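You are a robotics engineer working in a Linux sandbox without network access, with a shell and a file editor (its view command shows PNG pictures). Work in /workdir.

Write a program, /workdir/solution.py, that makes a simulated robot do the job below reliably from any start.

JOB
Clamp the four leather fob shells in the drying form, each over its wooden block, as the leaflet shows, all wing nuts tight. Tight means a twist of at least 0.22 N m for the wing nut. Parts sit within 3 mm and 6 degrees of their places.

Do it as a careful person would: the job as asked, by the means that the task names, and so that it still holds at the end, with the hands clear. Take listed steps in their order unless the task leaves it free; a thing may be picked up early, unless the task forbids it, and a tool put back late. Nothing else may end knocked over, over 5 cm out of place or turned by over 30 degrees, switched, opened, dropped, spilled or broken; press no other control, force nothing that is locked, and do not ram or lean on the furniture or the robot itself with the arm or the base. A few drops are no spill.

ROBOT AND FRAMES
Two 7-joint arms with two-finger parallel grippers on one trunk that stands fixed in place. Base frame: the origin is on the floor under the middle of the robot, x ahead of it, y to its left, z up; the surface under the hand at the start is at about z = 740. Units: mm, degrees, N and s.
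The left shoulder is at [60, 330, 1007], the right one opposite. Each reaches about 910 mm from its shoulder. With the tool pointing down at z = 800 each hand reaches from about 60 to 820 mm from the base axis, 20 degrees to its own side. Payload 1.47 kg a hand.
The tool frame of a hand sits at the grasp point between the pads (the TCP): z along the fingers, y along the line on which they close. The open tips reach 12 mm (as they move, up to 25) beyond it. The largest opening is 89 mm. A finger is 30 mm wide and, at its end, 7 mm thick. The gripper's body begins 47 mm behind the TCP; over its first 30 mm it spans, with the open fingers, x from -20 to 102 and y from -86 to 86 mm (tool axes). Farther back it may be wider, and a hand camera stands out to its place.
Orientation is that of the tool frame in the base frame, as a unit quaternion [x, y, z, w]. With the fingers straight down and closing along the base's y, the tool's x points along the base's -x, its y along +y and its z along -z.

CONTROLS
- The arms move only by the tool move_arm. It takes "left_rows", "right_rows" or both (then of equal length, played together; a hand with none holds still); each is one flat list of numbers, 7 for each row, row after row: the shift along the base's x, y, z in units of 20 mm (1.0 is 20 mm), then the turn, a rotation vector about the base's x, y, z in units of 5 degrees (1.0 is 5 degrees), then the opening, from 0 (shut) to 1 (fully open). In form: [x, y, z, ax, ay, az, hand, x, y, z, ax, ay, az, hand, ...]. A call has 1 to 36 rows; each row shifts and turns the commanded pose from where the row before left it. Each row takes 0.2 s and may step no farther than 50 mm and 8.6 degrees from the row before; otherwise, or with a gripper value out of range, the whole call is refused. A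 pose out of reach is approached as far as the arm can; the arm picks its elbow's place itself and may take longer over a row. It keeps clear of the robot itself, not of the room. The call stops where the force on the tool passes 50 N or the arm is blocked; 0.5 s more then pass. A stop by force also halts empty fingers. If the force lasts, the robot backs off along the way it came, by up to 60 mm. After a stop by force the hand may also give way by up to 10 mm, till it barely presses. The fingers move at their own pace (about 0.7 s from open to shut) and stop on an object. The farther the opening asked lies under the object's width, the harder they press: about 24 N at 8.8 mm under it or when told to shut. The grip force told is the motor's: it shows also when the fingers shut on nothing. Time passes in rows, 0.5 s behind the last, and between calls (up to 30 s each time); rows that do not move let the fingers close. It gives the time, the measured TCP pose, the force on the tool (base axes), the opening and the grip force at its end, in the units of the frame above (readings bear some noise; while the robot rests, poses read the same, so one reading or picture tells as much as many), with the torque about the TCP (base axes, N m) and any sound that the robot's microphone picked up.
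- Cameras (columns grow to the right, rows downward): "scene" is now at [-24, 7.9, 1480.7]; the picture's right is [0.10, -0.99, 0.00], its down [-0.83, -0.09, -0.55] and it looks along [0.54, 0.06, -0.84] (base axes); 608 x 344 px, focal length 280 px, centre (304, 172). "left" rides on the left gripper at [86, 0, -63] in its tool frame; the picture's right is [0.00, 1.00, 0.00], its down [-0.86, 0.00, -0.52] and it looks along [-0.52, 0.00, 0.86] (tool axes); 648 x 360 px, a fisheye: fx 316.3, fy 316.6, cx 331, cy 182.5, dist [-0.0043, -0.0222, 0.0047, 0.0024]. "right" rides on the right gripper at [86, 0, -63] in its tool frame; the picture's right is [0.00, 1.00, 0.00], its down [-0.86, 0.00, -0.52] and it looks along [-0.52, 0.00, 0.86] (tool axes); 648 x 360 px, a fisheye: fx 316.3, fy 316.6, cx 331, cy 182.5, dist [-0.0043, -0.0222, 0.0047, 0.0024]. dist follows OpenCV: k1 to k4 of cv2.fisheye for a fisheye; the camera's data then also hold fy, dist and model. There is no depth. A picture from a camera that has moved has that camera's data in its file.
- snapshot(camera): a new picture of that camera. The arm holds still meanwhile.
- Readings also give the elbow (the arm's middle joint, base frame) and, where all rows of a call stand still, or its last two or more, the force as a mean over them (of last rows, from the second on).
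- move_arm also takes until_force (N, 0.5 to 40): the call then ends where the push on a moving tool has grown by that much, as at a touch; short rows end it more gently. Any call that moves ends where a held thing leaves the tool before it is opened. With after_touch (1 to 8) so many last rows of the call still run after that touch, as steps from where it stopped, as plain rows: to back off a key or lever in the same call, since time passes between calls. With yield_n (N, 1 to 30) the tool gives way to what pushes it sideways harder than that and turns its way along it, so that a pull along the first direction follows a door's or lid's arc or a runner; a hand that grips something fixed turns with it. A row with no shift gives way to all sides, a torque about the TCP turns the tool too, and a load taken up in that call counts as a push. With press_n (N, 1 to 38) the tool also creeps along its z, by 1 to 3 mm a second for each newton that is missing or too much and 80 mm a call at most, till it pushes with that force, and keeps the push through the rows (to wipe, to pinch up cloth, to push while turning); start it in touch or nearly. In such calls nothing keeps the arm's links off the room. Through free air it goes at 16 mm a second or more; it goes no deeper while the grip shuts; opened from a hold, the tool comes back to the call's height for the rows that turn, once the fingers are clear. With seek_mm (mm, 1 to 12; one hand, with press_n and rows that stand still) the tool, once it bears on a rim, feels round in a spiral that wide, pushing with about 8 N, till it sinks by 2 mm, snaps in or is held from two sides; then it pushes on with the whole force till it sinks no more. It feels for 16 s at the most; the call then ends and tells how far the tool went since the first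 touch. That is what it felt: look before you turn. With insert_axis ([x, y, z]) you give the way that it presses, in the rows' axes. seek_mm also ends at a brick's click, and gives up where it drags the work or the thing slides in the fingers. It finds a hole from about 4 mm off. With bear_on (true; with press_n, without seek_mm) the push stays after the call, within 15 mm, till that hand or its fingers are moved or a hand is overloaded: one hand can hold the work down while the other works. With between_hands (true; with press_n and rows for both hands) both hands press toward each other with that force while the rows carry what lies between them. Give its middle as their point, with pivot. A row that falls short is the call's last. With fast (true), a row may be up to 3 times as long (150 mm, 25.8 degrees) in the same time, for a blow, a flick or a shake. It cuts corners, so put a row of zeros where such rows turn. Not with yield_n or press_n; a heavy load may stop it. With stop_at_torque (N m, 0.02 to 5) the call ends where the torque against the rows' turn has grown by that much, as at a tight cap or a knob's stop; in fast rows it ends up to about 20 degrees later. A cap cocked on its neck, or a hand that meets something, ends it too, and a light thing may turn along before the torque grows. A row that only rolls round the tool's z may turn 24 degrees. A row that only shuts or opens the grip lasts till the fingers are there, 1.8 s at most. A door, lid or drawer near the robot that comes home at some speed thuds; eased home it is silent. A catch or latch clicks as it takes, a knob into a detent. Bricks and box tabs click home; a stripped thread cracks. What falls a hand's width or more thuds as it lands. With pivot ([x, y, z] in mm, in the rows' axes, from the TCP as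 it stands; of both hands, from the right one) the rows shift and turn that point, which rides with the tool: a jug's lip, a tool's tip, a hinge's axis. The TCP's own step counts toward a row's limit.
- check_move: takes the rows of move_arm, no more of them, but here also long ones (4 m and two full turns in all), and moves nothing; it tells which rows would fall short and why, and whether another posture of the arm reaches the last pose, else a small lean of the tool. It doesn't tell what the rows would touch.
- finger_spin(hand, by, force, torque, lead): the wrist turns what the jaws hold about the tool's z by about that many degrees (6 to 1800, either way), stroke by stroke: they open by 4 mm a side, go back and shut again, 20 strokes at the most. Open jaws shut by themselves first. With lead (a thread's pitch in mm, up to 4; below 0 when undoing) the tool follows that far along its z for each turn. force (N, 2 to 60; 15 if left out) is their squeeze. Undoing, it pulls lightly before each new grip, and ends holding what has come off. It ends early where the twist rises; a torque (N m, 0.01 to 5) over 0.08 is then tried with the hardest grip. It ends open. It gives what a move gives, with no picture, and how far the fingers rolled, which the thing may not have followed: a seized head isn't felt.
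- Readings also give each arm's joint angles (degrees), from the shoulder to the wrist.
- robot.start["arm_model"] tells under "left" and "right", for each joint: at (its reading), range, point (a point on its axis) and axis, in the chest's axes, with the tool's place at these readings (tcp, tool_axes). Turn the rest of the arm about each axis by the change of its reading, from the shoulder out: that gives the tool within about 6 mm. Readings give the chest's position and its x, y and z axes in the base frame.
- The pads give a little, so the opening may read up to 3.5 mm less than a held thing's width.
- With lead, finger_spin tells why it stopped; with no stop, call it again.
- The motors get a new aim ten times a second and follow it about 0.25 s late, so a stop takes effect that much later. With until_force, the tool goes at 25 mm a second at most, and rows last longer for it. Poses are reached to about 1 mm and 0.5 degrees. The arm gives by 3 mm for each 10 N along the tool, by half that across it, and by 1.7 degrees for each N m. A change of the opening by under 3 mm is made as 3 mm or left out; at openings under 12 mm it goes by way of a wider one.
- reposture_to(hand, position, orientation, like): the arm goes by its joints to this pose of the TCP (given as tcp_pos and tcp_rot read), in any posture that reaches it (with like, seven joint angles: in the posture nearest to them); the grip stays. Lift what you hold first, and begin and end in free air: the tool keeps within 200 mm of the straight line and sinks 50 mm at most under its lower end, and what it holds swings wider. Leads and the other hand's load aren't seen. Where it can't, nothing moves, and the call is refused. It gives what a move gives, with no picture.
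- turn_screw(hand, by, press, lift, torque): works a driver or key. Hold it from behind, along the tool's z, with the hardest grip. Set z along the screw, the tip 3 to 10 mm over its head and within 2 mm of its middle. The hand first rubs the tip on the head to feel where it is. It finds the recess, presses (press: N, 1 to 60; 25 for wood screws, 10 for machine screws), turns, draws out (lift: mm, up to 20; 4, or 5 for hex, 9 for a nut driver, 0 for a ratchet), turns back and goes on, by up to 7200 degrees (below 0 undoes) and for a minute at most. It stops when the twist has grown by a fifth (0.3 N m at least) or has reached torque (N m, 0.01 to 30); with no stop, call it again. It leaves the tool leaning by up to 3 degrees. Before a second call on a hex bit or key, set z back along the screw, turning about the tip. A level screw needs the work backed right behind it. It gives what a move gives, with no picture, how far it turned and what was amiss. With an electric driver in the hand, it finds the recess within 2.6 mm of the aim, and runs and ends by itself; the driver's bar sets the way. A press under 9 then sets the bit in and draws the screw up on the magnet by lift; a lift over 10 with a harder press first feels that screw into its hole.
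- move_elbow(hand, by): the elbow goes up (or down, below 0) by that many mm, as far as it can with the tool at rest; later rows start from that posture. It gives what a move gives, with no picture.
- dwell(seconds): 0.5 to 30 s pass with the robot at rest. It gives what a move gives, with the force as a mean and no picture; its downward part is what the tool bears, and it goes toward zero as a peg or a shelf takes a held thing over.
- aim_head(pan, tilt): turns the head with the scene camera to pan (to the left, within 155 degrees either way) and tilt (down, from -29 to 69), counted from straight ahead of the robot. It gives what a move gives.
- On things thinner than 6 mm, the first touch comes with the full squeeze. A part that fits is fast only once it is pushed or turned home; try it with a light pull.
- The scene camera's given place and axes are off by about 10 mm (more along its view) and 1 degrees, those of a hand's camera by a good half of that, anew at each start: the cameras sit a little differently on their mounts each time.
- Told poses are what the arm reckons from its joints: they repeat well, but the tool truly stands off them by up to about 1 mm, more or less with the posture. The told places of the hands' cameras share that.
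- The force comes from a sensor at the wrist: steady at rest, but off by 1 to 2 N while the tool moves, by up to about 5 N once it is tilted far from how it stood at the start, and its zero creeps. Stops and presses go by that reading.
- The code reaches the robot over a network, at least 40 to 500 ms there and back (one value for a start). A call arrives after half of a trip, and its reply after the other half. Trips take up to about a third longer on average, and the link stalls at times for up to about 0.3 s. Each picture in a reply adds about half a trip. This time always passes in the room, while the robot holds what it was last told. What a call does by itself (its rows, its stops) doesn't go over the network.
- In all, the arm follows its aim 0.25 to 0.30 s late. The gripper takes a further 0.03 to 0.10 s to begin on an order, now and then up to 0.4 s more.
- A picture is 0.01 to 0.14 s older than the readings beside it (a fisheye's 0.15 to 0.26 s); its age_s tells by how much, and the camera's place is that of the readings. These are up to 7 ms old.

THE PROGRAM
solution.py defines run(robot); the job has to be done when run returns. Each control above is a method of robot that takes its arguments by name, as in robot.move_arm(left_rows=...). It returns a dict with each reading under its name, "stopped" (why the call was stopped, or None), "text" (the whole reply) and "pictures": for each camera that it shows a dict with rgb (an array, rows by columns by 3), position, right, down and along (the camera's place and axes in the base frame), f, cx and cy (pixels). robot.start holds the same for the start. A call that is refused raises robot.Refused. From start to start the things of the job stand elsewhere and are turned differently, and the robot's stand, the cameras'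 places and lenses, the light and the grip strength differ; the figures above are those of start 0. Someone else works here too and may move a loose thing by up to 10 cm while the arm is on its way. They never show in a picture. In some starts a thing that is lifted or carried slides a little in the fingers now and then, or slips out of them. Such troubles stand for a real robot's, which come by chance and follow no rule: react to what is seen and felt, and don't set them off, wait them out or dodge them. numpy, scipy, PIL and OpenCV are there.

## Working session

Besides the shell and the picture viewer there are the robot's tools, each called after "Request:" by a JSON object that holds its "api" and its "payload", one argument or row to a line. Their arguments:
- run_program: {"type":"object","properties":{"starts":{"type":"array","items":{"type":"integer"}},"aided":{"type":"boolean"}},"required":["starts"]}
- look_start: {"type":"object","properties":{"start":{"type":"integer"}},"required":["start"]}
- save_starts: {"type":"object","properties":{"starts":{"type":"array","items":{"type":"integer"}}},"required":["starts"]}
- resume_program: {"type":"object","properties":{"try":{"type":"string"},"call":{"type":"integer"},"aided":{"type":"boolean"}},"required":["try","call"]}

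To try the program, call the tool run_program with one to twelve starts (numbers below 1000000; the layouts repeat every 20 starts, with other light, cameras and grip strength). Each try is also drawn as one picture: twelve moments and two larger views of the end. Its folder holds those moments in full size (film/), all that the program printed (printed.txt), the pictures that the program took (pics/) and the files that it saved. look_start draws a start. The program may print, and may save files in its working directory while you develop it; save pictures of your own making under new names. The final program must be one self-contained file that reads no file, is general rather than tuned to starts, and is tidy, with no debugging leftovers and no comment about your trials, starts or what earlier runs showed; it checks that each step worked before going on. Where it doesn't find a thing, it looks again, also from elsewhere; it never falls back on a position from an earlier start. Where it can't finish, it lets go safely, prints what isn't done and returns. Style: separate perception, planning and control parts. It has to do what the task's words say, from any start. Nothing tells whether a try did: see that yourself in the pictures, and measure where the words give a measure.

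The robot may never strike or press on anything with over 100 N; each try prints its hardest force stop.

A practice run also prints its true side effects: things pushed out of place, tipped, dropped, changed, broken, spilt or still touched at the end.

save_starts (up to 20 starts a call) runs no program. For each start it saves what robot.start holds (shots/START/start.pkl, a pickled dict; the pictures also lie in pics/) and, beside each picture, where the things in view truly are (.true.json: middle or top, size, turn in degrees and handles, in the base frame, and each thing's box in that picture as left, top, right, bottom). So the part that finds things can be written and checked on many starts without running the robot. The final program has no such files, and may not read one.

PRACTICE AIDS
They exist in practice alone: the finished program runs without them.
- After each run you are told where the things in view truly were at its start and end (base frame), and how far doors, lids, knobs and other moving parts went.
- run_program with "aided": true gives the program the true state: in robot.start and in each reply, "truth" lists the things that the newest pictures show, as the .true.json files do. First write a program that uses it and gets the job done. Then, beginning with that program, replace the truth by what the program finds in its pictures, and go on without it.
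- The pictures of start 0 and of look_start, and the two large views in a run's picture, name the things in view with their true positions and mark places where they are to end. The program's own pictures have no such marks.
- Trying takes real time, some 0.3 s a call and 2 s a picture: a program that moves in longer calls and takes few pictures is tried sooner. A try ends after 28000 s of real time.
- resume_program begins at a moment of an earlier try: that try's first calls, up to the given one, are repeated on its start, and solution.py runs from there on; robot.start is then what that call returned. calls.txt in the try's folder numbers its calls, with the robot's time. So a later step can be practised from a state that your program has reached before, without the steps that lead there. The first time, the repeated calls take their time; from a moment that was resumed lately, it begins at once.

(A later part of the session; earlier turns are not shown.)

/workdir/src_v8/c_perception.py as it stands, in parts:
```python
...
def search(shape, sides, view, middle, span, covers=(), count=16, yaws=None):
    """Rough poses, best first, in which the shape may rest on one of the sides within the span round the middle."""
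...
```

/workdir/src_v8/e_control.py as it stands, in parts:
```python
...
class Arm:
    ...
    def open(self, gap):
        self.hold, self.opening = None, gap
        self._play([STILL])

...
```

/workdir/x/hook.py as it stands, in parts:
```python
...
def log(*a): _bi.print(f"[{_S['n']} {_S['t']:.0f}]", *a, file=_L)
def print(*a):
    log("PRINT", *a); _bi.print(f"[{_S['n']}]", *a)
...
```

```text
[1683] Trying again, as the washer is out of reach.
[1733] Trying again, as the washer is out of reach.
[1737] Stopping, as one washer could not be fitted.
[1739] Not done: 1 of 4 washers not fitted.
[1739] Not done: 4 of 4 wing nuts not fitted.
[1739] Not done: 4 of 4 wing nuts not tightened.

start 2006: the program ran to its end; ended at 3556 s after 1862 calls; force stops 0; side effects: none; picture: runs/024_start2006/film.png
truly, at the start (base frame, mm): drying form base middle [513.0, 63.0, 762.0], turned -87.0 degrees; oval form block middle [387.0, 285.0, 753.0], turned -167.0 degrees; square form block middle [586.0, 325.0, 752.0], turned -78.0 degrees; square form block middle [466.0, 310.0, 753.0], turned -88.0 degrees; oval form block middle [618.0, 250.0, 747.0], turned 95.0 degrees; oval leather shell middle [466.0, 425.0, 755.0], turned 90.0 degrees; square leather shell middle [595.0, 416.0, 753.0], turned 93.0 degrees; square leather shell middle [393.0, 425.0, 755.0], turned -90.0 degrees; oval leather shell middle [266.0, 459.0, 753.0], turned -136.0 degrees; clamp frame middle [324.0, 70.0, 759.0], turned -94.0 degrees; brass washer middle [334.0, -190.0, 756.0], turned 90.0 degrees; brass washer middle [398.0, -190.0, 756.0], turned 90.0 degrees; brass washer middle [462.0, -190.0, 756.0], turned 90.0 degrees; brass washer middle [526.0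, -190.0, 756.0], turned 90.0 degrees; wing nut middle [513.0, -292.0, 754.0], turned 30.0 degrees; wing nut middle [398.0, -260.0, 757.0], turned 82.0 degrees
truly, at the end (base frame, mm): drying form base middle [512.0, 62.0, 762.0], turned -87.0 degrees; oval leather shell middle [481.0, 15.0, 765.0], turned -87.0 degrees; square leather shell middle [477.0, 105.0, 765.0], turned -87.0 degrees; square leather shell middle [548.0, 19.0, 765.0], turned -87.0 degrees; oval leather shell middle [544.0, 109.0, 765.0], turned 93.0 degrees; clamp frame middle [512.0, 62.0, 778.0], turned -87.0 degrees; brass washer middle [552.0, 172.0, 771.0], turned -124.0 degrees; brass washer middle [461.0, 168.0, 771.0], turned 106.0 degrees; brass washer middle [473.0, -48.0, 771.0], turned -20.0 degrees; brass washer middle [563.0, -43.0, 771.0], turned 53.0 degrees; wing nut middle [686.0, 102.0, 752.0], turned 114.0 degrees; wing nut middle [563.0, -43.0, 791.0], turned 93.0 degrees; wing nut middle [473.0, -48.0, 791.0], turned -147.0 degrees; wing nut middle [461.0, 168.0, 791.0], turned -177.0 degrees; fob shell board middle [430.0, 370.0, 743.0], turned -90.0 degrees; wing nut board middle [430.0, -230.0, 748.0], turned -90.0 degrees
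[71] Trying again, as the test let the part fall.
[107] Trying again, as the test let the part fall.
[248] Trying again, as the test let the part fall.
[317] Trying again, as the test let the part fall.
[426] Trying again, as the test let the part fall.
[440] Trying again, as the fingers closed to 0 mm, not 24 mm.
[478] Trying again, as the test let the part fall.
[530] Trying again, as the test let the part fall.
[574] Trying again, as the test let the part fall.
[625] Trying again, as the test let the part fall.
[663] Trying again, as the test let the part fall.
[743] Trying again, as the test let the part fall.
[790] Trying again, as the test let the part fall.
[810] Trying again, as the wing nut slipped out of the fingers.
[851] Trying again, as the wing nut is out of reach.
[909] Trying again, as the test let the part fall.
[972] Trying again, as the test let the part fall.
[1065] Trying again, as the wing nut is out of reach.
[1100] Trying again, as the wing nut is out of reach.
[1269] Trying again, as the wing nut is out of reach.
[1495] Trying again, as the fingers closed to 0 mm, not 39 mm.
[1740] Trying again, as the wing nut is out of reach.
[1860] Stopping, as one wing nut could not be fitted.
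[1862] Not done: 1 of 4 wing nuts not fitted.
[1862] Not done: 4 of 4 wing nuts not tightened.

start 2007: the program ran to its end; ended at 1820 s after 923 calls; force stops 0; side effects: none; picture: runs/024_start2007/film.png
truly, at the start (base frame, mm): drying form base middle [591.0, 46.0, 762.0], turned -95.0 degrees; oval form block middle [446.0, 270.0, 753.0], turned -113.0 degrees; square form block middle [332.0, 222.0, 747.0], turned 166.0 degrees; square form block middle [503.0, 260.0, 753.0], turned 92.0 degrees; oval form block middle [762.0, 386.0, 747.0], turned -58.0 degrees; oval leather shell middle [517.0, 425.0, 755.0], turned 90.0 degrees; square leather shell middle [635.0, 299.0, 754.0], turned 110.0 degrees; square leather shell middle [444.0, 425.0, 755.0], turned -90.0 degrees; oval leather shell middle [324.0, 423.0, 754.0], turned 46.0 degrees; clamp frame middle [399.0, 54.0, 759.0], turned -87.0 degrees; brass washer middle [384.0, -190.0, 756.0], turned 90.0 degrees; brass washer middle [448.0, -190.0, 756.0], turned 90.0 degrees; brass washer middle [512.0, -190.0, 756.0], turned 90.0 degrees; brass washer middle [576.0, -190.0, 756.0], turned 90.0 degrees; wing nut middle [330.0, -160.0, 748.0], turned 8.0 degrees; wing nut middle [448.0, -260.0, 757.0], turned 82.0 degrees
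truly, at the end (base frame, mm): drying form base middle [591.0, 46.0, 762.0], turned -95.0 degrees; square form block middle [562.0, 93.0, 763.0], turned -95.0 degrees; oval leather shell middle [553.0, 4.0, 765.0], turned -94.0 degrees; square leather shell middle [375.0, 580.0, 749.0], turned 91.0 degrees; square leather shell middle [621.0, -3.0, 765.0], turned -95.0 degrees; oval leather shell middle [630.0, 87.0, 765.0], turned 85.0 degrees; clamp frame middle [401.0, 56.0, 759.0], turned -87.0 degrees; brass washer middle [384.0, -190.0, 756.0], turned 90.0 degrees; brass washer middle [448.0, -190.0, 756.0], turned 90.0 degrees; brass washer middle [512.0, -190.0, 756.0], turned 90.0 degrees; brass washer middle [576.0, -190.0, 756.0], turned 90.0 degrees; wing nut middle [330.0, -160.0, 748.0], turned 8.0 degrees; wing nut middle [448.0, -260.0, 757.0], turned 82.0 degrees; wing nut middle [512.0, -260.0, 757.0], turned 94.0 degrees; wing nut middle [672.0, -351.0, 748.0], turned -78.0 degrees; fob shell board middle [478.0, 370.0, 743.0], turned -91.0 degrees
[82] Trying again, as the test let the part fall.
[119] Trying again, as the test let the part fall.
[395] Trying again, as the oval block slipped out of the fingers.
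[457] Trying again, as the square block slipped out of the fingers.
[499] Trying again, as the test let the part fall.
[571] Trying again, as the test let the part fall.
[845] Trying again, as the square shell slipped out of the fingers.
[921] Stopping, as one square shell could not be fitted.
[923] Not done: 1 of 4 shells not fitted.
[923] Not done: 1 of 1 frame not fitted.
[923] Not done: 4 of 4 washers not fitted.
[923] Not done: 4 of 4 wing nuts not fitted.
[923] Not done: 4 of 4 wing nuts not tightened.

start 2008: the program ran to its end; ended at 2994 s after 1425 calls; force stops 0; side effects: none; picture: runs/024_start2008/film.png
truly, at the start (base frame, mm): drying form base middle [592.0, 70.0, 762.0], turned -97.0 degrees; oval form block middle [444.0, 299.0, 753.0], turned 83.0 degrees; square form block middle [387.0, 236.0, 751.0], turned -22.0 degrees; square form block middle [530.0, 259.0, 753.0], turned 77.0 degrees; oval form block middle [637.0, 305.0, 752.0], turned 45.0 degrees; oval leather shell middle [518.0, 413.0, 755.0], turned 89.0 degrees; square leather shell middle [591.0, 413.0, 755.0], turned -91.0 degrees; square leather shell middle [445.0, 414.0, 755.0], turned -91.0 degrees; oval leather shell middle [322.0, 435.0, 753.0], turned 79.0 degrees; clamp frame middle [375.0, 68.0, 759.0], turned -94.0 degrees; brass washer middle [379.0, -197.0, 756.0], turned 92.0 degrees; brass washer middle [443.0, -195.0, 756.0], turned 92.0 degrees; brass washer middle [507.0, -193.0, 756.0], turned 92.0 degrees; brass washer middle [571.0, -191.0, 756.0], turned 92.0 degrees; wing nut middle [388.0, -119.0, 748.0], turned -71.0 degrees; wing nut middle [445.0, -265.0, 757.0], turned 84.0 degrees
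truly, at the end (base frame, mm): drying form base middle [591.0, 69.0, 762.0], turned -97.0 degrees; oval leather shell middle [552.0, 28.0, 765.0], turned -97.0 degrees; square leather shell middle [620.0, 20.0, 765.0], turned -97.0 degrees; square leather shell middle [563.0, 117.0, 765.0], turned 83.0 degrees; oval leather shell middle [629.0, 110.0, 765.0], turned 83.0 degrees; clamp frame middle [590.0, 69.0, 778.0], turned -97.0 degrees; brass washer middle [649.0, 172.0, 771.0], turned -146.0 degrees; brass washer middle [533.0, -33.0, 771.0], turned -53.0 degrees; brass washer middle [559.0, 182.0, 771.0], turned 160.0 degrees; brass washer middle [622.0, -43.0, 771.0], turned -55.0 degrees; wing nut middle [623.0, -43.0, 791.0], turned 141.0 degrees; wing nut middle [534.0, -33.0, 791.0], turned 53.0 degrees; wing nut middle [742.0, 21.0, 751.0], turned 39.0 degrees; wing nut middle [559.0, 182.0, 791.0], turned 83.0 degrees; wing nut board middle [476.0, -234.0, 748.0], turned -88.0 degrees; fob shell board middle [481.0, 359.0, 743.0], turned -91.0 degrees
[71] Trying again, as the test let the part fall.
[109] Trying again, as the test let the part fall.
[227] Trying again, as the test let the part fall.
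[313] Trying again, as the test let the part fall.
[417] Trying again, as the test let the part fall.
[483] Trying again, as the test let the part fall.
[527] Trying again, as the test let the part fall.
[554] Trying again, as the fingers closed to 0 mm, not 24 mm.
[596] Trying again, as the test let the part fall.
[675] Trying again, as the test let the part fall.
[753] Trying again, as the test let the part fall.
[794] Trying again, as the test let the part fall.
[874] Trying again, as the test let the part fall.
[929] Trying again, as the test let the part fall.
[981] Trying again, as the test let the part fall.
[1045] Trying again, as the test let the part fall.
[1060] Trying again, as the fingers closed to 16 mm, not 24 mm.
[1141] Trying again, as the test let the part fall.
[1147] Trying again, as the wing nut is out of reach.
[1169] Trying again, as the wing nut is out of reach.
[1423] Stopping, as one wing nut could not be fitted.
[1425] Not done: 1 of 4 wing nuts not fitted.
[1425] Not done: 4 of 4 wing nuts not tightened.

start 2009: the program ran to its end; ended at 2204 s after 1223 calls; force stops 0; side effects: none; picture: runs/024_start2009/film.png
truly, at the start (base frame, mm): drying form base middle [543.0, 68.0, 762.0], turned -84.0 degrees; oval form block middle [382.0, 245.0, 752.0], turned -82.0 degrees; square form block middle [301.0, 278.0, 753.0], turned 174.0 degrees; square form block middle [478.0, 290.0, 753.0], turned 2.0 degrees; oval form block middle [568.0, 261.0, 753.0], turned 101.0 degrees; oval leather shell middle [466.0, 425.0, 755.0], turned 90.0 degrees; square leather shell middle [645.0, 369.0, 749.0], turned 62.0 degrees; square leather shell middle [393.0, 425.0, 755.0], turned -90.0 degrees; oval leather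 shell middle [293.0, 384.0, 755.0], turned 41.0 degrees; clamp frame middle [331.0, 48.0, 759.0], turned -89.0 degrees; brass washer middle [334.0, -190.0, 756.0], turned 90.0 degrees; brass washer middle [398.0, -190.0, 756.0], turned 90.0 degrees; brass washer middle [462.0, -190.0, 756.0], turned 90.0 degrees; brass washer middle [526.0, -190.0, 756.0], turned 90.0 degrees; wing nut middle [391.0, -370.0, 748.0], turned -118.0 degrees; wing nut middle [398.0, -260.0, 757.0], turned 82.0 degrees
truly, at the end (base frame, mm): drying form base middle [542.0, 68.0, 762.0], turned -85.0 degrees; oval leather shell middle [514.0, 19.0, 765.0], turned -84.0 degrees; square leather shell middle [581.0, 25.0, 765.0], turned -85.0 degrees; square leather shell middle [504.0, 109.0, 765.0], turned -85.0 degrees; oval leather shell middle [572.0, 115.0, 765.0], turned 95.0 degrees; clamp frame middle [542.0, 67.0, 778.0], turned -84.0 degrees; brass washer middle [578.0, 179.0, 771.0], turned -76.0 degrees; brass washer middle [508.0, -44.0, 771.0], turned -74.0 degrees; brass washer middle [488.0, 170.0, 771.0], turned -163.0 degrees; brass washer middle [597.0, -35.0, 771.0], turned -37.0 degrees; wing nut middle [635.0, 76.0, 751.0], turned 141.0 degrees; wing nut middle [487.0, 171.0, 791.0], turned -24.0 degrees; wing nut middle [597.0, -36.0, 791.0], turned -145.0 degrees; wing nut middle [670.0, 134.0, 752.0], turned -67.0 degrees; fob shell board middle [428.0, 370.0, 743.0], turned -90.0 degrees; wing nut board middle [430.0, -230.0, 748.0], turned -90.0 degrees
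[69] Trying again, as the test let the part fall.
[108] Trying again, as the test let the part fall.
[269] Trying again, as the test let the part fall.
[346] Trying again, as the test let the part fall.
[458] Trying again, as the test let the part fall.
[477] Trying again, as the washer cannot be fitted as it is held.
[516] Trying again, as the test let the part fall.
[542] Trying again, as the fingers closed to 0 mm, not 24 mm.
[548] Trying again, as the washer is out of reach.
[603] Trying again, as the test let the part fall.
[649] Trying again, as the test let the part fall.
[720] Trying again, as the test let the part fall.
[759] Trying again, as the test let the part fall.
[863] Trying again, as the test let the part fall.
[870] Trying again, as the wing nut is out of reach.
[876] Trying again, as the wing nut is out of reach.
[925] Trying again, as the test let the part fall.
[975] Trying again, as the test let the part fall.
[997] Trying again, as the wing nut is out of reach.
[1057] Trying again, as the test let the part fall.
[1126] Trying again, as the wing nut is out of reach.
[1143] Trying again, as the wing nut is out of reach.
[1149] Trying again, as the wing nut is out of reach.
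[1178] Trying again, as the fingers closed to 19 mm, not 38 mm.
[1221] Stopping, as one wing nut could not be fitted.
[1223] Not done: 2 of 4 wing nuts not fitted.
[1223] Not done: 4 of 4 wing nuts not tightened.

start 2011: the program ran to its end; ended at 3847 s after 1787 calls; force stops 0; side effects: none; picture: runs/024_start2011/film.png
truly, at the start (base frame, mm): drying form base middle [471.0, 45.0, 762.0], turned -94.0 degrees; oval form block middle [345.0, 283.0, 753.0], turned 179.0 degrees; square form block middle [259.0, 333.0, 753.0], turned -82.0 degrees; square form block middle [414.0, 296.0, 753.0], turned -91.0 degrees; oval form block middle [674.0, 378.0, 747.0], turned -69.0 degrees; oval leather shell middle [420.0, 411.0, 755.0], turned 87.0 degrees; square leather shell middle [540.0, 319.0, 753.0], turned 175.0 degrees; square leather shell middle [347.0, 414.0, 755.0], turned -93.0 degrees; oval leather shell middle [246.0, 490.0, 753.0], turned 106.0 degrees; clamp frame middle [298.0, 84.0, 759.0], turned -88.0 degrees; brass washer middle [284.0, -190.0, 756.0], turned 90.0 degrees; brass washer middle [348.0, -190.0, 756.0], turned 90.0 degrees; brass washer middle [412.0, -190.0, 756.0], turned 90.0 degrees; brass washer middle [476.0, -190.0, 756.0], turned 90.0 degrees; wing nut middle [272.0, -92.0, 748.0], turned 0.0 degrees; wing nut middle [348.0, -260.0, 757.0], turned 82.0 degrees
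truly, at the end (base frame, mm): drying form base middle [470.0, 45.0, 762.0], turned -94.0 degrees; oval leather shell middle [509.0, 87.0, 765.0], turned 86.0 degrees; square leather shell middle [441.0, 93.0, 765.0], turned -95.0 degrees; square leather shell middle [501.0, -3.0, 765.0], turned -95.0 degrees; oval leather shell middle [433.0, 2.0, 765.0], turned -94.0 degrees; clamp frame middle [471.0, 45.0, 778.0], turned -94.0 degrees; brass washer middle [524.0, 149.0, 771.0], turned -98.0 degrees; brass washer middle [417.0, -59.0, 771.0], turned -170.0 degrees; brass washer middle [433.0, 156.0, 771.0], turned -169.0 degrees; brass washer middle [507.0, -66.0, 771.0], turned -169.0 degrees; wing nut middle [598.0, 164.0, 750.0], turned 158.0 degrees; wing nut middle [433.0, 156.0, 791.0], turned 55.0 degrees; wing nut middle [507.0, -66.0, 791.0], turned 116.0 degrees; wing nut middle [418.0, -60.0, 791.0], turned -124.0 degrees; fob shell board middle [381.0, 358.0, 743.0], turned -93.0 degrees; wing nut board middle [382.0, -225.0, 748.0], turned -91.0 degrees
[70] Trying again, as the test let the part fall.
[194] Trying again, as the test let the part fall.
[251] Trying again, as the test let the part fall.
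[409] Trying again, as the test let the part fall.
[459] Trying again, as the test let the part fall.
[499] Trying again, as the test let the part fall.
[540] Trying again, as the test let the part fall.
[613] Trying again, as the test let the part fall.
[635] Trying again, as the wing nut slipped out of the fingers.
[672] Trying again, as the test let the part fall.
[684] Trying again, as the wing nut is out of reach.
[695] Trying again, as the wing nut is out of reach.
[731] Trying again, as the test let the part fall.
[746] Trying again, as the fingers closed to 16 mm, not 38 mm.
[807] Trying again, as the test let the part fall.
[854] Trying again, as the wing nut is out of reach.
[874] Trying again, as the test let the part fall.
[911] Trying again, as the test let the part fall.
[1007] Trying again, as the wing nut is out of reach.
[1146] Trying again, as the wing nut is out of reach.
[1295] Trying again, as the wing nut is out of reach.
[1435] Trying again, as the wing nut is out of reach.
[1652] Trying again, as the wing nut is out of reach.
[1739] Trying again, as the wing nut is out of reach.
[1753] Trying again, as the wing nut is out of reach.
[1777] Trying again, as the wing nut is out of reach.
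[1785] Stopping, as one wing nut could not be fitted.
[1787] Not done: 1 of 4 wing nuts not fitted.
[1787] Not done: 4 of 4 wing nuts not tightened.

start 2016: the program ran to its end; ended at 1773 s after 937 calls; force stops 1, the hardest at 50 N; side effects: none; picture: runs/024_start2016/film.png
truly, at the start (base frame, mm): drying form base middle [522.0, 77.0, 762.0], turned -92.0 degrees; oval form block middle [412.0, 258.0, 753.0], turned 100.0 degrees; square form block middle [274.0, 267.0, 752.0], turned -75.0 degrees; square form block middle [467.0, 310.0, 753.0], turned -88.0 degrees; oval form block middle [550.0, 258.0, 753.0], turned 45.0 degrees; oval leather shell middle [467.0, 425.0, 755.0], turned 90.0 degrees; square leather shell middle [557.0, 359.0, 755.0], turned 21.0 degrees; square leather shell middle [394.0, 425.0, 755.0], turned -90.0 degrees; oval leather shell middle [272.0, 409.0, 754.0], turned 153.0 degrees; clamp frame middle [327.0, 82.0, 759.0], turned -86.0 degrees; brass washer middle [334.0, -190.0, 756.0], turned 90.0 degrees; brass washer middle [398.0, -190.0, 756.0], turned 90.0 degrees; brass washer middle [462.0, -190.0, 756.0], turned 90.0 degrees; brass washer middle [526.0, -190.0, 756.0], turned 90.0 degrees; wing nut middle [338.0, -83.0, 748.0], turned 17.0 degrees; wing nut middle [398.0, -260.0, 757.0], turned 82.0 degrees
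truly, at the end (base frame, mm): drying form base middle [521.0, 77.0, 762.0], turned -92.0 degrees; oval leather shell middle [486.0, 33.0, 765.0], turned -92.0 degrees; square leather shell middle [554.0, 30.0, 765.0], turned -92.0 degrees; square leather shell middle [488.0, 123.0, 765.0], turned 88.0 degrees; oval leather shell middle [557.0, 121.0, 765.0], turned 88.0 degrees; clamp frame middle [521.0, 76.0, 778.0], turned -92.0 degrees; brass washer middle [473.0, -30.0, 771.0], turned 108.0 degrees; brass washer middle [542.0, 81.0, 771.0], turned -79.0 degrees; brass washer middle [480.0, 186.0, 771.0], turned 46.0 degrees; brass washer middle [563.0, -33.0, 771.0], turned 177.0 degrees; wing nut middle [338.0, -83.0, 748.0], turned 17.0 degrees; wing nut middle [398.0, -260.0, 757.0], turned 82.0 degrees; wing nut middle [462.0, -260.0, 757.0], turned 94.0 degrees; wing nut middle [615.0, -310.0, 748.0], turned -169.0 degrees; fob shell board middle [436.0, 370.0, 743.0], turned -90.0 degrees; wing nut board middle [430.0, -230.0, 748.0], turned -90.0 degrees
[69] Trying again, as the test let the part fall.
[104] Trying again, as the test let the part fall.
[246] Trying again, as the test let the part fall.
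[393] Trying again, as the test let the part fall.
[521] Trying again, as the test let the part fall.
[555] Trying again, as the test let the part fall.
[596] Trying again, as the test let the part fall.
[621] Trying again, as the washer slipped out of the fingers.
[642] Trying again, as the right arm was stopped in row 9 (right hand): the force on the tool passed its limit at 50 N (the readings are from after the stop); the commanded pose is now the measured one.
[935] Stopping, as one washer could not be fitted.
[937] Not done: 1 of 4 washers not fitted.
[937] Not done: 4 of 4 wing nuts not fitted.
[937] Not done: 4 of 4 wing nuts not tightened.
```

```bash
cd /workdir && ls runs/024_start2000 | head -5 && ls runs/024_start2000/pics | wc -l && grep -h "END real" runs/024*/log.txt && cat > t72.py <<'E'
import glob,re,sys
for f in sorted(glob.glob(f'runs/{sys.argv[1]}_*/log.txt')):
    print('##',f.split('/')[1]); cur=None
    def flush(res):
        global cur
        if cur: print('  ',cur['n'],cur['name'],'local',cur['loc'],'first seen',cur.get('seen'),'| exams',cur['ex'],'takes',cur['tk'],'drags',cur['dr'],'putdowns',cur['pd'],'setbacks',cur['sb'],res)
        cur=None
    for l in open(f):
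        m=re.search(r'^\[(\d+) .*INJECT drop (.*?) \[.*local \[(.*?)\]',l)
        if m: flush('ok'); cur=dict(n=m[1],name=m[2],loc=[round(float(x)) for x in m[3].split()[:2]],ex=0,tk=0,dr=0,pd=0,sb=-1); continue
        if not cur: continue
        if '== examine' in l: cur['ex']+=1
        if '== take' in l: cur['tk']+=1
        if '== drag' in l: cur['dr']+=1
        if '== put_down' in l: cur['pd']+=1
        if 'PRINT Trying' in l: cur['sb']+=1
        m=re.search(r'identify .*-> (.*?) c\[(.*?)\] yaw (\S+) tilt (\S+)',l)
        if m and 'seen' not in cur: cur['seen']=([round(float(x)) for x in m[2].split()],round(float(m[4])))
        if 'lower True' in l: flush('ok')
        if 'PRINT Stopping' in l: flush('FAIL')
E
python3 t72.py 024
```

```text
calls.txt
film
film.png
log.txt
look100.pk
724
[1429 2621] END real 4148.155994176865
[1624 3076] END real 4532.703184604645
[1224 2250] END real 3331.473806142807
[1539 2806] END real 5581.776736974716
[1348 2312] END real 3749.639673948288
[1739 3035] END real 3818.0314893722534
[1862 3556] END real 4731.287528038025
[923 1820] END real 2302.1385633945465
[1425 2994] END real 4169.713440656662
[1223 2204] END real 3215.660003900528
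[1787 3847] END real 5055.818876743317
[937 1773] END real 4227.903691768646
## 024_start2000
   149 square block local [-216, 94] first seen ([636, 147, 747], 177) | exams 4 takes 4 drags 0 putdowns 3 setbacks 0 ok
   230 oval shell local [-386, 78] first seen ([615, 300, 750], 178) | exams 2 takes 2 drags 0 putdowns 1 setbacks 0 ok
   281 square shell local [-310, 159] first seen ([699, 215, 749], 179) | exams 2 takes 2 drags 0 putdowns 1 setbacks 0 ok
   340 oval shell local [-528, -238] first seen ([397, 458, 750], 178) | exams 2 takes 2 drags 0 putdowns 1 setbacks 0 ok
   395 square shell local [-361, 117] first seen ([699, 366, 749], 3) | exams 1 takes 1 drags 0 putdowns 0 setbacks 0 ok
   456 washer local [130, -29] first seen ([486, -227, 742], 1) | exams 1 takes 1 drags 0 putdowns 0 setbacks 0 ok
   496 washer local [-39, 93] first seen ([635, -11, 742], 2) | exams 2 takes 1 drags 1 putdowns 0 setbacks 0 ok
   546 washer local [144, 113] first seen ([645, -238, 743], 2) | exams 2 takes 2 drags 0 putdowns 0 setbacks 1 ok
   620 washer local [142, 104] first seen ([635, -193, 742], 1) | exams 1 takes 1 drags 0 putdowns 0 setbacks 0 ok
   715 wing nut local [158, 82] first seen ([637, -298, 748], 83) | exams 2 takes 2 drags 0 putdowns 1 setbacks 0 ok
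   748 wing nut local [-94, 114] first seen ([688, 31, 749], 121) | exams 9 takes 2 drags 1 putdowns 1 setbacks 5 ok
   859 wing nut local [-124, -104] first seen ([463, 99, 752], 2) | exams 1 takes 1 drags 0 putdowns 0 setbacks 0 ok
   880 wing nut local [89, -2] first seen ([535, -128, 781], 1) | exams 1 takes 1 drags 0 putdowns 0 setbacks 0 ok
   921 wing nut local [192, 14] first seen ([542, -256, 747], 90) | exams 2 takes 2 drags 0 putdowns 1 setbacks 0 ok
   954 wing nut local [-31, 86] first seen ([668, -28, 747], 89) | exams 2 takes 2 drags 0 putdowns 1 setbacks 0 ok
   1196 wing nut local [60, 124] first seen None | exams 9 takes 0 drags 0 putdowns 0 setbacks 1 FAIL
## 024_start2001
   100 square block local [-343, 157] first seen ([280, 101, 754], 12) | exams 1 takes 1 drags 0 putdowns 0 setbacks 0 ok
   142 oval block local [499, 4] first seen ([446, -579, 747], 1) | exams 1 takes 1 drags 0 putdowns 0 setbacks 0 ok
   217 oval shell local [-571, -89] first seen ([416, 275, 757], 4) | exams 1 takes 1 drags 0 putdowns 0 setbacks 0 ok
   319 square shell local [-570, -47] first seen ([429, 421, 750], 179) | exams 3 takes 3 drags 0 putdowns 2 setbacks 0 ok
   411 washer local [-141, 91] first seen ([560, 41, 740], 1) | exams 1 takes 1 drags 0 putdowns 0 setbacks 0 ok
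   445 washer local [-72, 107] first seen ([584, -24, 741], 1) | exams 1 takes 1 drags 0 putdowns 0 setbacks 0 ok
   489 washer local [-31, 91] first seen ([565, -66, 743], 1) | exams 3 takes 1 drags 1 putdowns 0 setbacks 0 ok
   553 washer local [102, 117] first seen ([604, -195, 749], 58) | exams 3 takes 2 drags 1 putdowns 0 setbacks 1 ok
   623 wing nut local [4, 116] first seen ([560, -418, 748], 88) | exams 2 takes 2 drags 0 putdowns 1 setbacks 0 ok
   658 wing nut local [-183, -25] first seen ([452, 61, 751], 1) | exams 1 takes 1 drags 0 putdowns 0 setbacks 0 ok
   780 wing nut local [5, -79] first seen ([368, -103, 748], 90) | exams 3 takes 2 drags 0 putdowns 1 setbacks 0 ok
   825 wing nut local [55, 105] first seen ([587, -254, 748], 87) | exams 3 takes 2 drags 0 putdowns 1 setbacks 0 ok
   919 wing nut local [31, 98] first seen ([600, -132, 751], 92) | exams 5 takes 2 drags 0 putdowns 0 setbacks 4 ok
   983 wing nut local [78, 93] first seen ([589, -222, 746], 91) | exams 2 takes 2 drags 0 putdowns 1 setbacks 0 ok
## 024_start2002
   87 square block local [-602, -28] first seen ([233, 320, 754], 0) | exams 1 takes 1 drags 0 putdowns 0 setbacks 0 ok
   204 oval shell local [-606, -70] first seen ([269, 424, 756], 3) | exams 1 takes 1 drags 0 putdowns 0 setbacks 0 ok
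   242 square shell local [-370, 214] first seen ([608, 386, 751], 178) | exams 2 takes 2 drags 0 putdowns 1 setbacks 0 ok
   432 washer local [-113, -129] first seen ([336, 131, 742], 3) | exams 1 takes 1 drags 0 putdowns 0 setbacks 0 ok
   471 washer local [-69, 94] first seen ([561, 107, 742], 2) | exams 1 takes 1 drags 0 putdowns 0 setbacks 0 ok
   513 washer local [74, 116] first seen ([570, -30, 742], 2) | exams 5 takes 2 drags 2 putdowns 0 setbacks 1 ok
   611 washer local [126, 96] first seen ([578, -93, 741], 1) | exams 2 takes 1 drags 0 putdowns 0 setbacks 0 ok
   682 wing nut local [72, 98] first seen ([569, -53, 751], 3) | exams 4 takes 1 drags 3 putdowns 0 setbacks 0 ok
   731 wing nut local [-4, 86] first seen ([569, -54, 751], 2) | exams 12 takes 5 drags 5 putdowns 4 setbacks 0 ok
   901 wing nut local [161, 72] first seen ([565, -27, 751], 1) | exams 14 takes 4 drags 9 putdowns 0 setbacks 3 ok
   1081 wing nut local [27, 87] first seen ([582, 40, 747], 92) | exams 9 takes 6 drags 3 putdowns 1 setbacks 5 FAIL
## 024_start2003
   84 square block local [-534, -110] first seen ([424, 320, 754], 2) | exams 2 takes 2 drags 0 putdowns 0 setbacks 1 ok
   223 oval shell local [-533, -193] first seen ([518, 420, 755], 2) | exams 1 takes 1 drags 0 putdowns 0 setbacks 0 ok
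   326 square shell local [-534, -194] first seen ([394, 570, 750], 180) | exams 4 takes 4 drags 0 putdowns 3 setbacks 0 ok
   444 washer local [25, -66] first seen ([426, -21, 742], 2) | exams 1 takes 1 drags 0 putdowns 0 setbacks 0 ok
   481 washer local [108, 107] first seen ([760, -74, 743], 4) | exams 4 takes 4 drags 0 putdowns 0 setbacks 3 ok
   558 washer local [84, 37] first seen ([631, -31, 770], 4) | exams 12 takes 6 drags 3 putdowns 0 setbacks 5 ok
   860 washer local [-89, 126] first seen ([669, 250, 752], 89) | exams 3 takes 2 drags 0 putdowns 1 setbacks 0 ok
   938 wing nut local [-183, 9] first seen ([596, 264, 754], 91) | exams 2 takes 2 drags 0 putdowns 1 setbacks 0 ok
   975 wing nut local [79, 102] first seen ([736, 72, 748], 93) | exams 3 takes 2 drags 1 putdowns 1 setbacks 1 ok
   1074 wing nut local [-155, 98] first seen ([680, 318, 748], 120) | exams 3 takes 3 drags 0 putdowns 2 setbacks 1 ok
   1127 wing nut local [-20, 125] first seen ([712, 68, 751], 2) | exams 1 takes 1 drags 0 putdowns 0 setbacks 0 ok
   1208 wing nut local [72, -64] first seen ([447, -7, 747], 123) | exams 3 takes 3 drags 0 putdowns 2 setbacks 0 ok
   1256 wing nut local [55, 129] first seen ([730, 114, 748], 92) | exams 5 takes 1 drags 3 putdowns 0 setbacks 0 ok
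   1491 wing nut local [41, 107] first seen ([713, 12, 750], 9) | exams 1 takes 1 drags 0 putdowns 0 setbacks 0 ok
   1509 wing nut local [-85, 84] first seen ([684, 130, 751], 2) | exams 1 takes 1 drags 0 putdowns 0 setbacks 0 ok
## 024_start2004
   87 square block local [-553, -198] first seen ([577, 389, 754], 0) | exams 1 takes 1 drags 0 putdowns 0 setbacks 0 ok
   162 oval shell local [-374, -93] first seen ([561, 463, 756], 177) | exams 2 takes 2 drags 0 putdowns 1 setbacks 0 ok
   220 square shell local [-553, -197] first seen ([707, 494, 750], 6) | exams 1 takes 1 drags 0 putdowns 0 setbacks 0 ok
   372 washer local [50, 122] first seen ([786, 5, 741], 7) | exams 2 takes 1 drags 1 putdowns 0 setbacks 0 ok
   432 washer local [-70, 101] first seen ([756, 118, 743], 2) | exams 2 takes 2 drags 0 putdowns 0 setbacks 1 ok
   493 washer local [50, 120] first seen ([788, 4, 742], 1) | exams 3 takes 2 drags 1 putdowns 0 setbacks 1 ok
   628 washer local [-141, -48] first seen ([602, 249, 742], 1) | exams 2 takes 1 drags 1 putdowns 0 setbacks 0 ok
   678 wing nut local [49, 97] first seen ([498, -209, 757], 2) | exams 1 takes 1 drags 0 putdowns 0 setbacks 0 ok
   701 wing nut local [85, 93] first seen ([734, 2, 752], 2) | exams 2 takes 2 drags 0 putdowns 1 setbacks 1 ok
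   812 wing nut local [5, 88] first seen ([777, 72, 749], 86) | exams 7 takes 2 drags 4 putdowns 0 setbacks 1 ok
   907 wing nut local [47, -95] first seen ([510, 11, 749], 90) | exams 3 takes 2 drags 1 putdowns 1 setbacks 0 ok
   1000 wing nut local [-14, -66] first seen ([492, 82, 752], 2) | exams 1 takes 1 drags 0 putdowns 0 setbacks 0 ok
   1023 wing nut local [128, 95] first seen ([769, 23, 749], 91) | exams 8 takes 6 drags 0 putdowns 4 setbacks 1 ok
   1162 wing nut local [167, -49] first seen ([579, -86, 748], 84) | exams 4 takes 3 drags 0 putdowns 1 setbacks 1 ok
   1234 wing nut local [-95, 124] first seen ([760, 212, 750], 3) | exams 10 takes 2 drags 7 putdowns 1 setbacks 0 ok
## 024_start2005
   99 square block local [-510, -109] first seen ([453, 143, 749], 9) | exams 1 takes 1 drags 0 putdowns 0 setbacks 0 ok
   140 oval block local [-460, -146] first seen ([563, 426, 748], 179) | exams 5 takes 4 drags 1 putdowns 3 setbacks 0 ok
   273 square shell local [-500, -197] first seen ([542, 321, 754], 1) | exams 1 takes 1 drags 0 putdowns 0 setbacks 0 ok
   394 washer local [-166, -121] first seen ([553, 161, 747], 3) | exams 1 takes 1 drags 0 putdowns 0 setbacks 0 ok
   428 washer local [-38, 125] first seen ([550, -289, 754], 1) | exams 4 takes 1 drags 0 putdowns 0 setbacks 3 ok
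   526 washer local [157, 94] first seen ([824, -17, 741], 1) | exams 3 takes 2 drags 0 putdowns 0 setbacks 2 ok
## 024_start2006
   69 oval block local [-567, -52] first seen ([387, 285, 754], 1) | exams 1 takes 1 drags 0 putdowns 0 setbacks 0 ok
   105 square block local [-303, 197] first seen ([586, 326, 753], 14) | exams 1 takes 1 drags 0 putdowns 0 setbacks 0 ok
   246 oval shell local [-346, 199] first seen ([670, 397, 750], 178) | exams 3 takes 3 drags 0 putdowns 2 setbacks 0 ok
   315 square shell local [-568, -52] first seen ([393, 426, 754], 1) | exams 1 takes 1 drags 0 putdowns 0 setbacks 0 ok
   424 washer local [-41, 102] first seen ([610, 104, 743], 9) | exams 2 takes 2 drags 0 putdowns 0 setbacks 1 ok
   476 washer local [-10, 107] first seen ([601, 66, 742], 2) | exams 2 takes 1 drags 1 putdowns 0 setbacks 0 ok
   528 washer local [100, 82] first seen ([624, 106, 742], 2) | exams 1 takes 1 drags 0 putdowns 0 setbacks 0 ok
   572 washer local [-101, 81] first seen ([625, 168, 743], 2) | exams 1 takes 1 drags 0 putdowns 0 setbacks 0 ok
   623 wing nut local [101, 121] first seen ([640, -52, 748], 89) | exams 2 takes 2 drags 0 putdowns 1 setbacks 0 ok
   661 wing nut local [105, 110] first seen ([673, -20, 748], 91) | exams 2 takes 1 drags 1 putdowns 0 setbacks 0 ok
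   741 wing nut local [180, -10] first seen ([612, -185, 747], 120) | exams 3 takes 3 drags 0 putdowns 2 setbacks 0 ok
   788 wing nut local [4, 126] first seen ([687, -341, 751], 1) | exams 7 takes 2 drags 2 putdowns 0 setbacks 2 ok
   907 wing nut local [165, 97] first seen ([615, 10, 748], 89) | exams 4 takes 4 drags 0 putdowns 3 setbacks 0 ok
   970 wing nut local [111, 120] first seen ([656, -84, 747], 119) | exams 3 takes 3 drags 0 putdowns 2 setbacks 0 ok
## 024_start2007
   80 oval block local [-526, -166] first seen ([762, 387, 747], 1) | exams 1 takes 1 drags 0 putdowns 0 setbacks 0 ok
   117 square block local [-484, -162] first seen ([333, 223, 748], 1) | exams 1 takes 1 drags 0 putdowns 0 setbacks 0 ok
   497 oval shell local [-527, -167] first seen ([527, 556, 750], 178) | exams 3 takes 3 drags 0 putdowns 2 setbacks 0 ok
   569 square shell local [-263, 21] first seen ([662, 258, 749], 180) | exams 4 takes 1 drags 3 putdowns 0 setbacks 0 ok
## 024_start2008
   69 oval block local [-537, -180] first seen ([444, 300, 753], 0) | exams 1 takes 1 drags 0 putdowns 0 setbacks 0 ok
   107 square block local [-527, -262] first seen ([387, 237, 752], 12) | exams 1 takes 1 drags 0 putdowns 0 setbacks 0 ok
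   225 oval shell local [-362, 104] first seen ([705, 282, 750], 178) | exams 2 takes 2 drags 0 putdowns 1 setbacks 0 ok
   311 square shell local [-361, 104] first seen ([698, 374, 749], 179) | exams 4 takes 4 drags 0 putdowns 3 setbacks 0 ok
   415 washer local [-107, -107] first seen ([516, 193, 741], 2) | exams 3 takes 1 drags 0 putdowns 0 setbacks 0 ok
   481 washer local [137, -34] first seen ([541, -136, 742], 1) | exams 1 takes 1 drags 0 putdowns 0 setbacks 0 ok
   525 washer local [-79, 123] first seen ([728, 167, 742], 1) | exams 3 takes 2 drags 1 putdowns 0 setbacks 1 ok
   594 washer local [-71, 104] first seen ([696, 130, 742], 2) | exams 1 takes 1 drags 0 putdowns 0 setbacks 0 ok
   673 wing nut local [-93, 83] first seen ([721, 154, 748], 91) | exams 7 takes 2 drags 5 putdowns 1 setbacks 0 ok
   751 wing nut local [58, 10] first seen ([592, 10, 780], 1) | exams 1 takes 1 drags 0 putdowns 0 setbacks 0 ok
   792 wing nut local [63, 91] first seen ([680, 23, 749], 92) | exams 6 takes 3 drags 2 putdowns 2 setbacks 0 ok
   872 wing nut local [101, 124] first seen ([710, -174, 749], 87) | exams 2 takes 2 drags 0 putdowns 1 setbacks 0 ok
   927 wing nut local [84, 111] first seen ([676, 25, 752], 6) | exams 4 takes 3 drags 1 putdowns 2 setbacks 0 ok
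   979 wing nut local [105, 102] first seen ([731, 27, 748], 120) | exams 3 takes 3 drags 0 putdowns 2 setbacks 0 ok
   1043 wing nut local [-103, 106] first seen ([690, 218, 748], 120) | exams 7 takes 5 drags 1 putdowns 3 setbacks 1 ok
   1139 wing nut local [-58, 120] first seen ([534, -32, 793], 1) | exams 16 takes 0 drags 0 putdowns 0 setbacks 2 FAIL
## 024_start2009
   67 oval block local [-524, -60] first seen ([383, 246, 752], 10) | exams 1 takes 1 drags 0 putdowns 0 setbacks 0 ok
   106 square block local [-527, -103] first seen ([301, 278, 754], 0) | exams 1 takes 1 drags 0 putdowns 0 setbacks 0 ok
   267 oval shell local [-370, -44] first seen ([465, 398, 755], 178) | exams 2 takes 2 drags 0 putdowns 1 setbacks 0 ok
   344 oval shell local [-538, -186] first seen ([353, 532, 750], 178) | exams 3 takes 3 drags 0 putdowns 2 setbacks 0 ok
   456 washer local [91, 103] first seen ([650, -12, 741], 2) | exams 2 takes 2 drags 0 putdowns 1 setbacks 1 ok
   514 washer local [52, 124] first seen ([634, 72, 743], 2) | exams 4 takes 2 drags 1 putdowns 0 setbacks 2 ok
   601 washer local [32, 98] first seen ([644, 46, 740], 3) | exams 1 takes 1 drags 0 putdowns 0 setbacks 0 ok
   647 washer local [-91, 84] first seen ([615, 163, 749], 68) | exams 2 takes 1 drags 1 putdowns 0 setbacks 0 ok
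   718 wing nut local [15, -44] first seen ([393, 60, 747], 90) | exams 2 takes 2 drags 0 putdowns 1 setbacks 0 ok
   757 wing nut local [95, 106] first seen ([644, -8, 748], 91) | exams 7 takes 3 drags 2 putdowns 2 setbacks 0 ok
   861 wing nut local [154, 84] first seen ([665, -86, 746], 89) | exams 5 takes 2 drags 1 putdowns 1 setbacks 2 ok
   923 wing nut local [-138, 110] first seen ([648, 179, 752], 2) | exams 1 takes 1 drags 0 putdowns 0 setbacks 0 ok
   973 wing nut local [-24, 119] first seen ([489, 171, 791], 1) | exams 7 takes 3 drags 0 putdowns 2 setbacks 1 ok
   1055 wing nut local [-23, 109] first seen ([613, -55, 752], 117) | exams 15 takes 1 drags 6 putdowns 0 setbacks 4 FAIL
## 024_start2011
   68 oval block local [-530, -118] first seen ([673, 378, 748], 1) | exams 1 takes 1 drags 0 putdowns 0 setbacks 0 ok
   192 oval shell local [-384, 157] first seen ([606, 361, 750], 179) | exams 2 takes 2 drags 0 putdowns 1 setbacks 0 ok
   249 square shell local [-386, 198] first seen ([346, 414, 754], 0) | exams 1 takes 1 drags 0 putdowns 0 setbacks 0 ok
   407 washer local [45, 84] first seen ([562, 22, 742], 1) | exams 2 takes 1 drags 1 putdowns 0 setbacks 0 ok
   457 washer local [18, 97] first seen ([586, 85, 742], 1) | exams 1 takes 1 drags 0 putdowns 0 setbacks 0 ok
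   497 washer local [-139, 88] first seen ([566, 180, 743], 1) | exams 1 takes 1 drags 0 putdowns 0 setbacks 0 ok
   538 washer local [134, 104] first seen ([555, -64, 743], 1) | exams 2 takes 1 drags 1 putdowns 0 setbacks 0 ok
   611 wing nut local [100, 95] first seen ([576, -7, 752], 178) | exams 3 takes 3 drags 0 putdowns 2 setbacks 1 ok
   670 wing nut local [-75, 119] first seen ([598, 165, 750], 83) | exams 3 takes 1 drags 0 putdowns 0 setbacks 2 ok
   729 wing nut local [-31, 87] first seen ([586, 54, 748], 89) | exams 6 takes 2 drags 4 putdowns 0 setbacks 1 ok
   805 wing nut local [-45, 126] first seen ([617, 12, 751], 2) | exams 2 takes 1 drags 1 putdowns 0 setbacks 0 ok
   872 wing nut local [38, 100] first seen ([594, -55, 749], 91) | exams 2 takes 2 drags 0 putdowns 1 setbacks 0 ok
   909 wing nut local [-82, 92] first seen ([579, 100, 748], 120) | exams 3 takes 3 drags 0 putdowns 2 setbacks 0 ok
## 024_start2016
   67 oval block local [-506, -106] first seen ([411, 258, 755], 2) | exams 1 takes 1 drags 0 putdowns 0 setbacks 0 ok
   102 square block local [-502, -149] first seen ([274, 267, 753], 14) | exams 1 takes 1 drags 0 putdowns 0 setbacks 0 ok
   244 oval shell local [-504, -109] first seen ([501, 580, 751], 174) | exams 2 takes 2 drags 0 putdowns 1 setbacks 0 ok
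   391 square shell local [-503, -151] first seen ([427, 560, 750], 178) | exams 5 takes 5 drags 0 putdowns 4 setbacks 0 ok
   519 washer local [-45, -109] first seen ([412, 123, 742], 2) | exams 1 takes 1 drags 0 putdowns 0 setbacks 0 ok
   553 washer local [96, 113] first seen ([628, -23, 742], 2) | exams 1 takes 1 drags 0 putdowns 0 setbacks 0 ok
   594 washer local [-89, 87] first seen ([602, 151, 749], 70) | exams 8 takes 2 drags 5 putdowns 0 setbacks 2 ok
```

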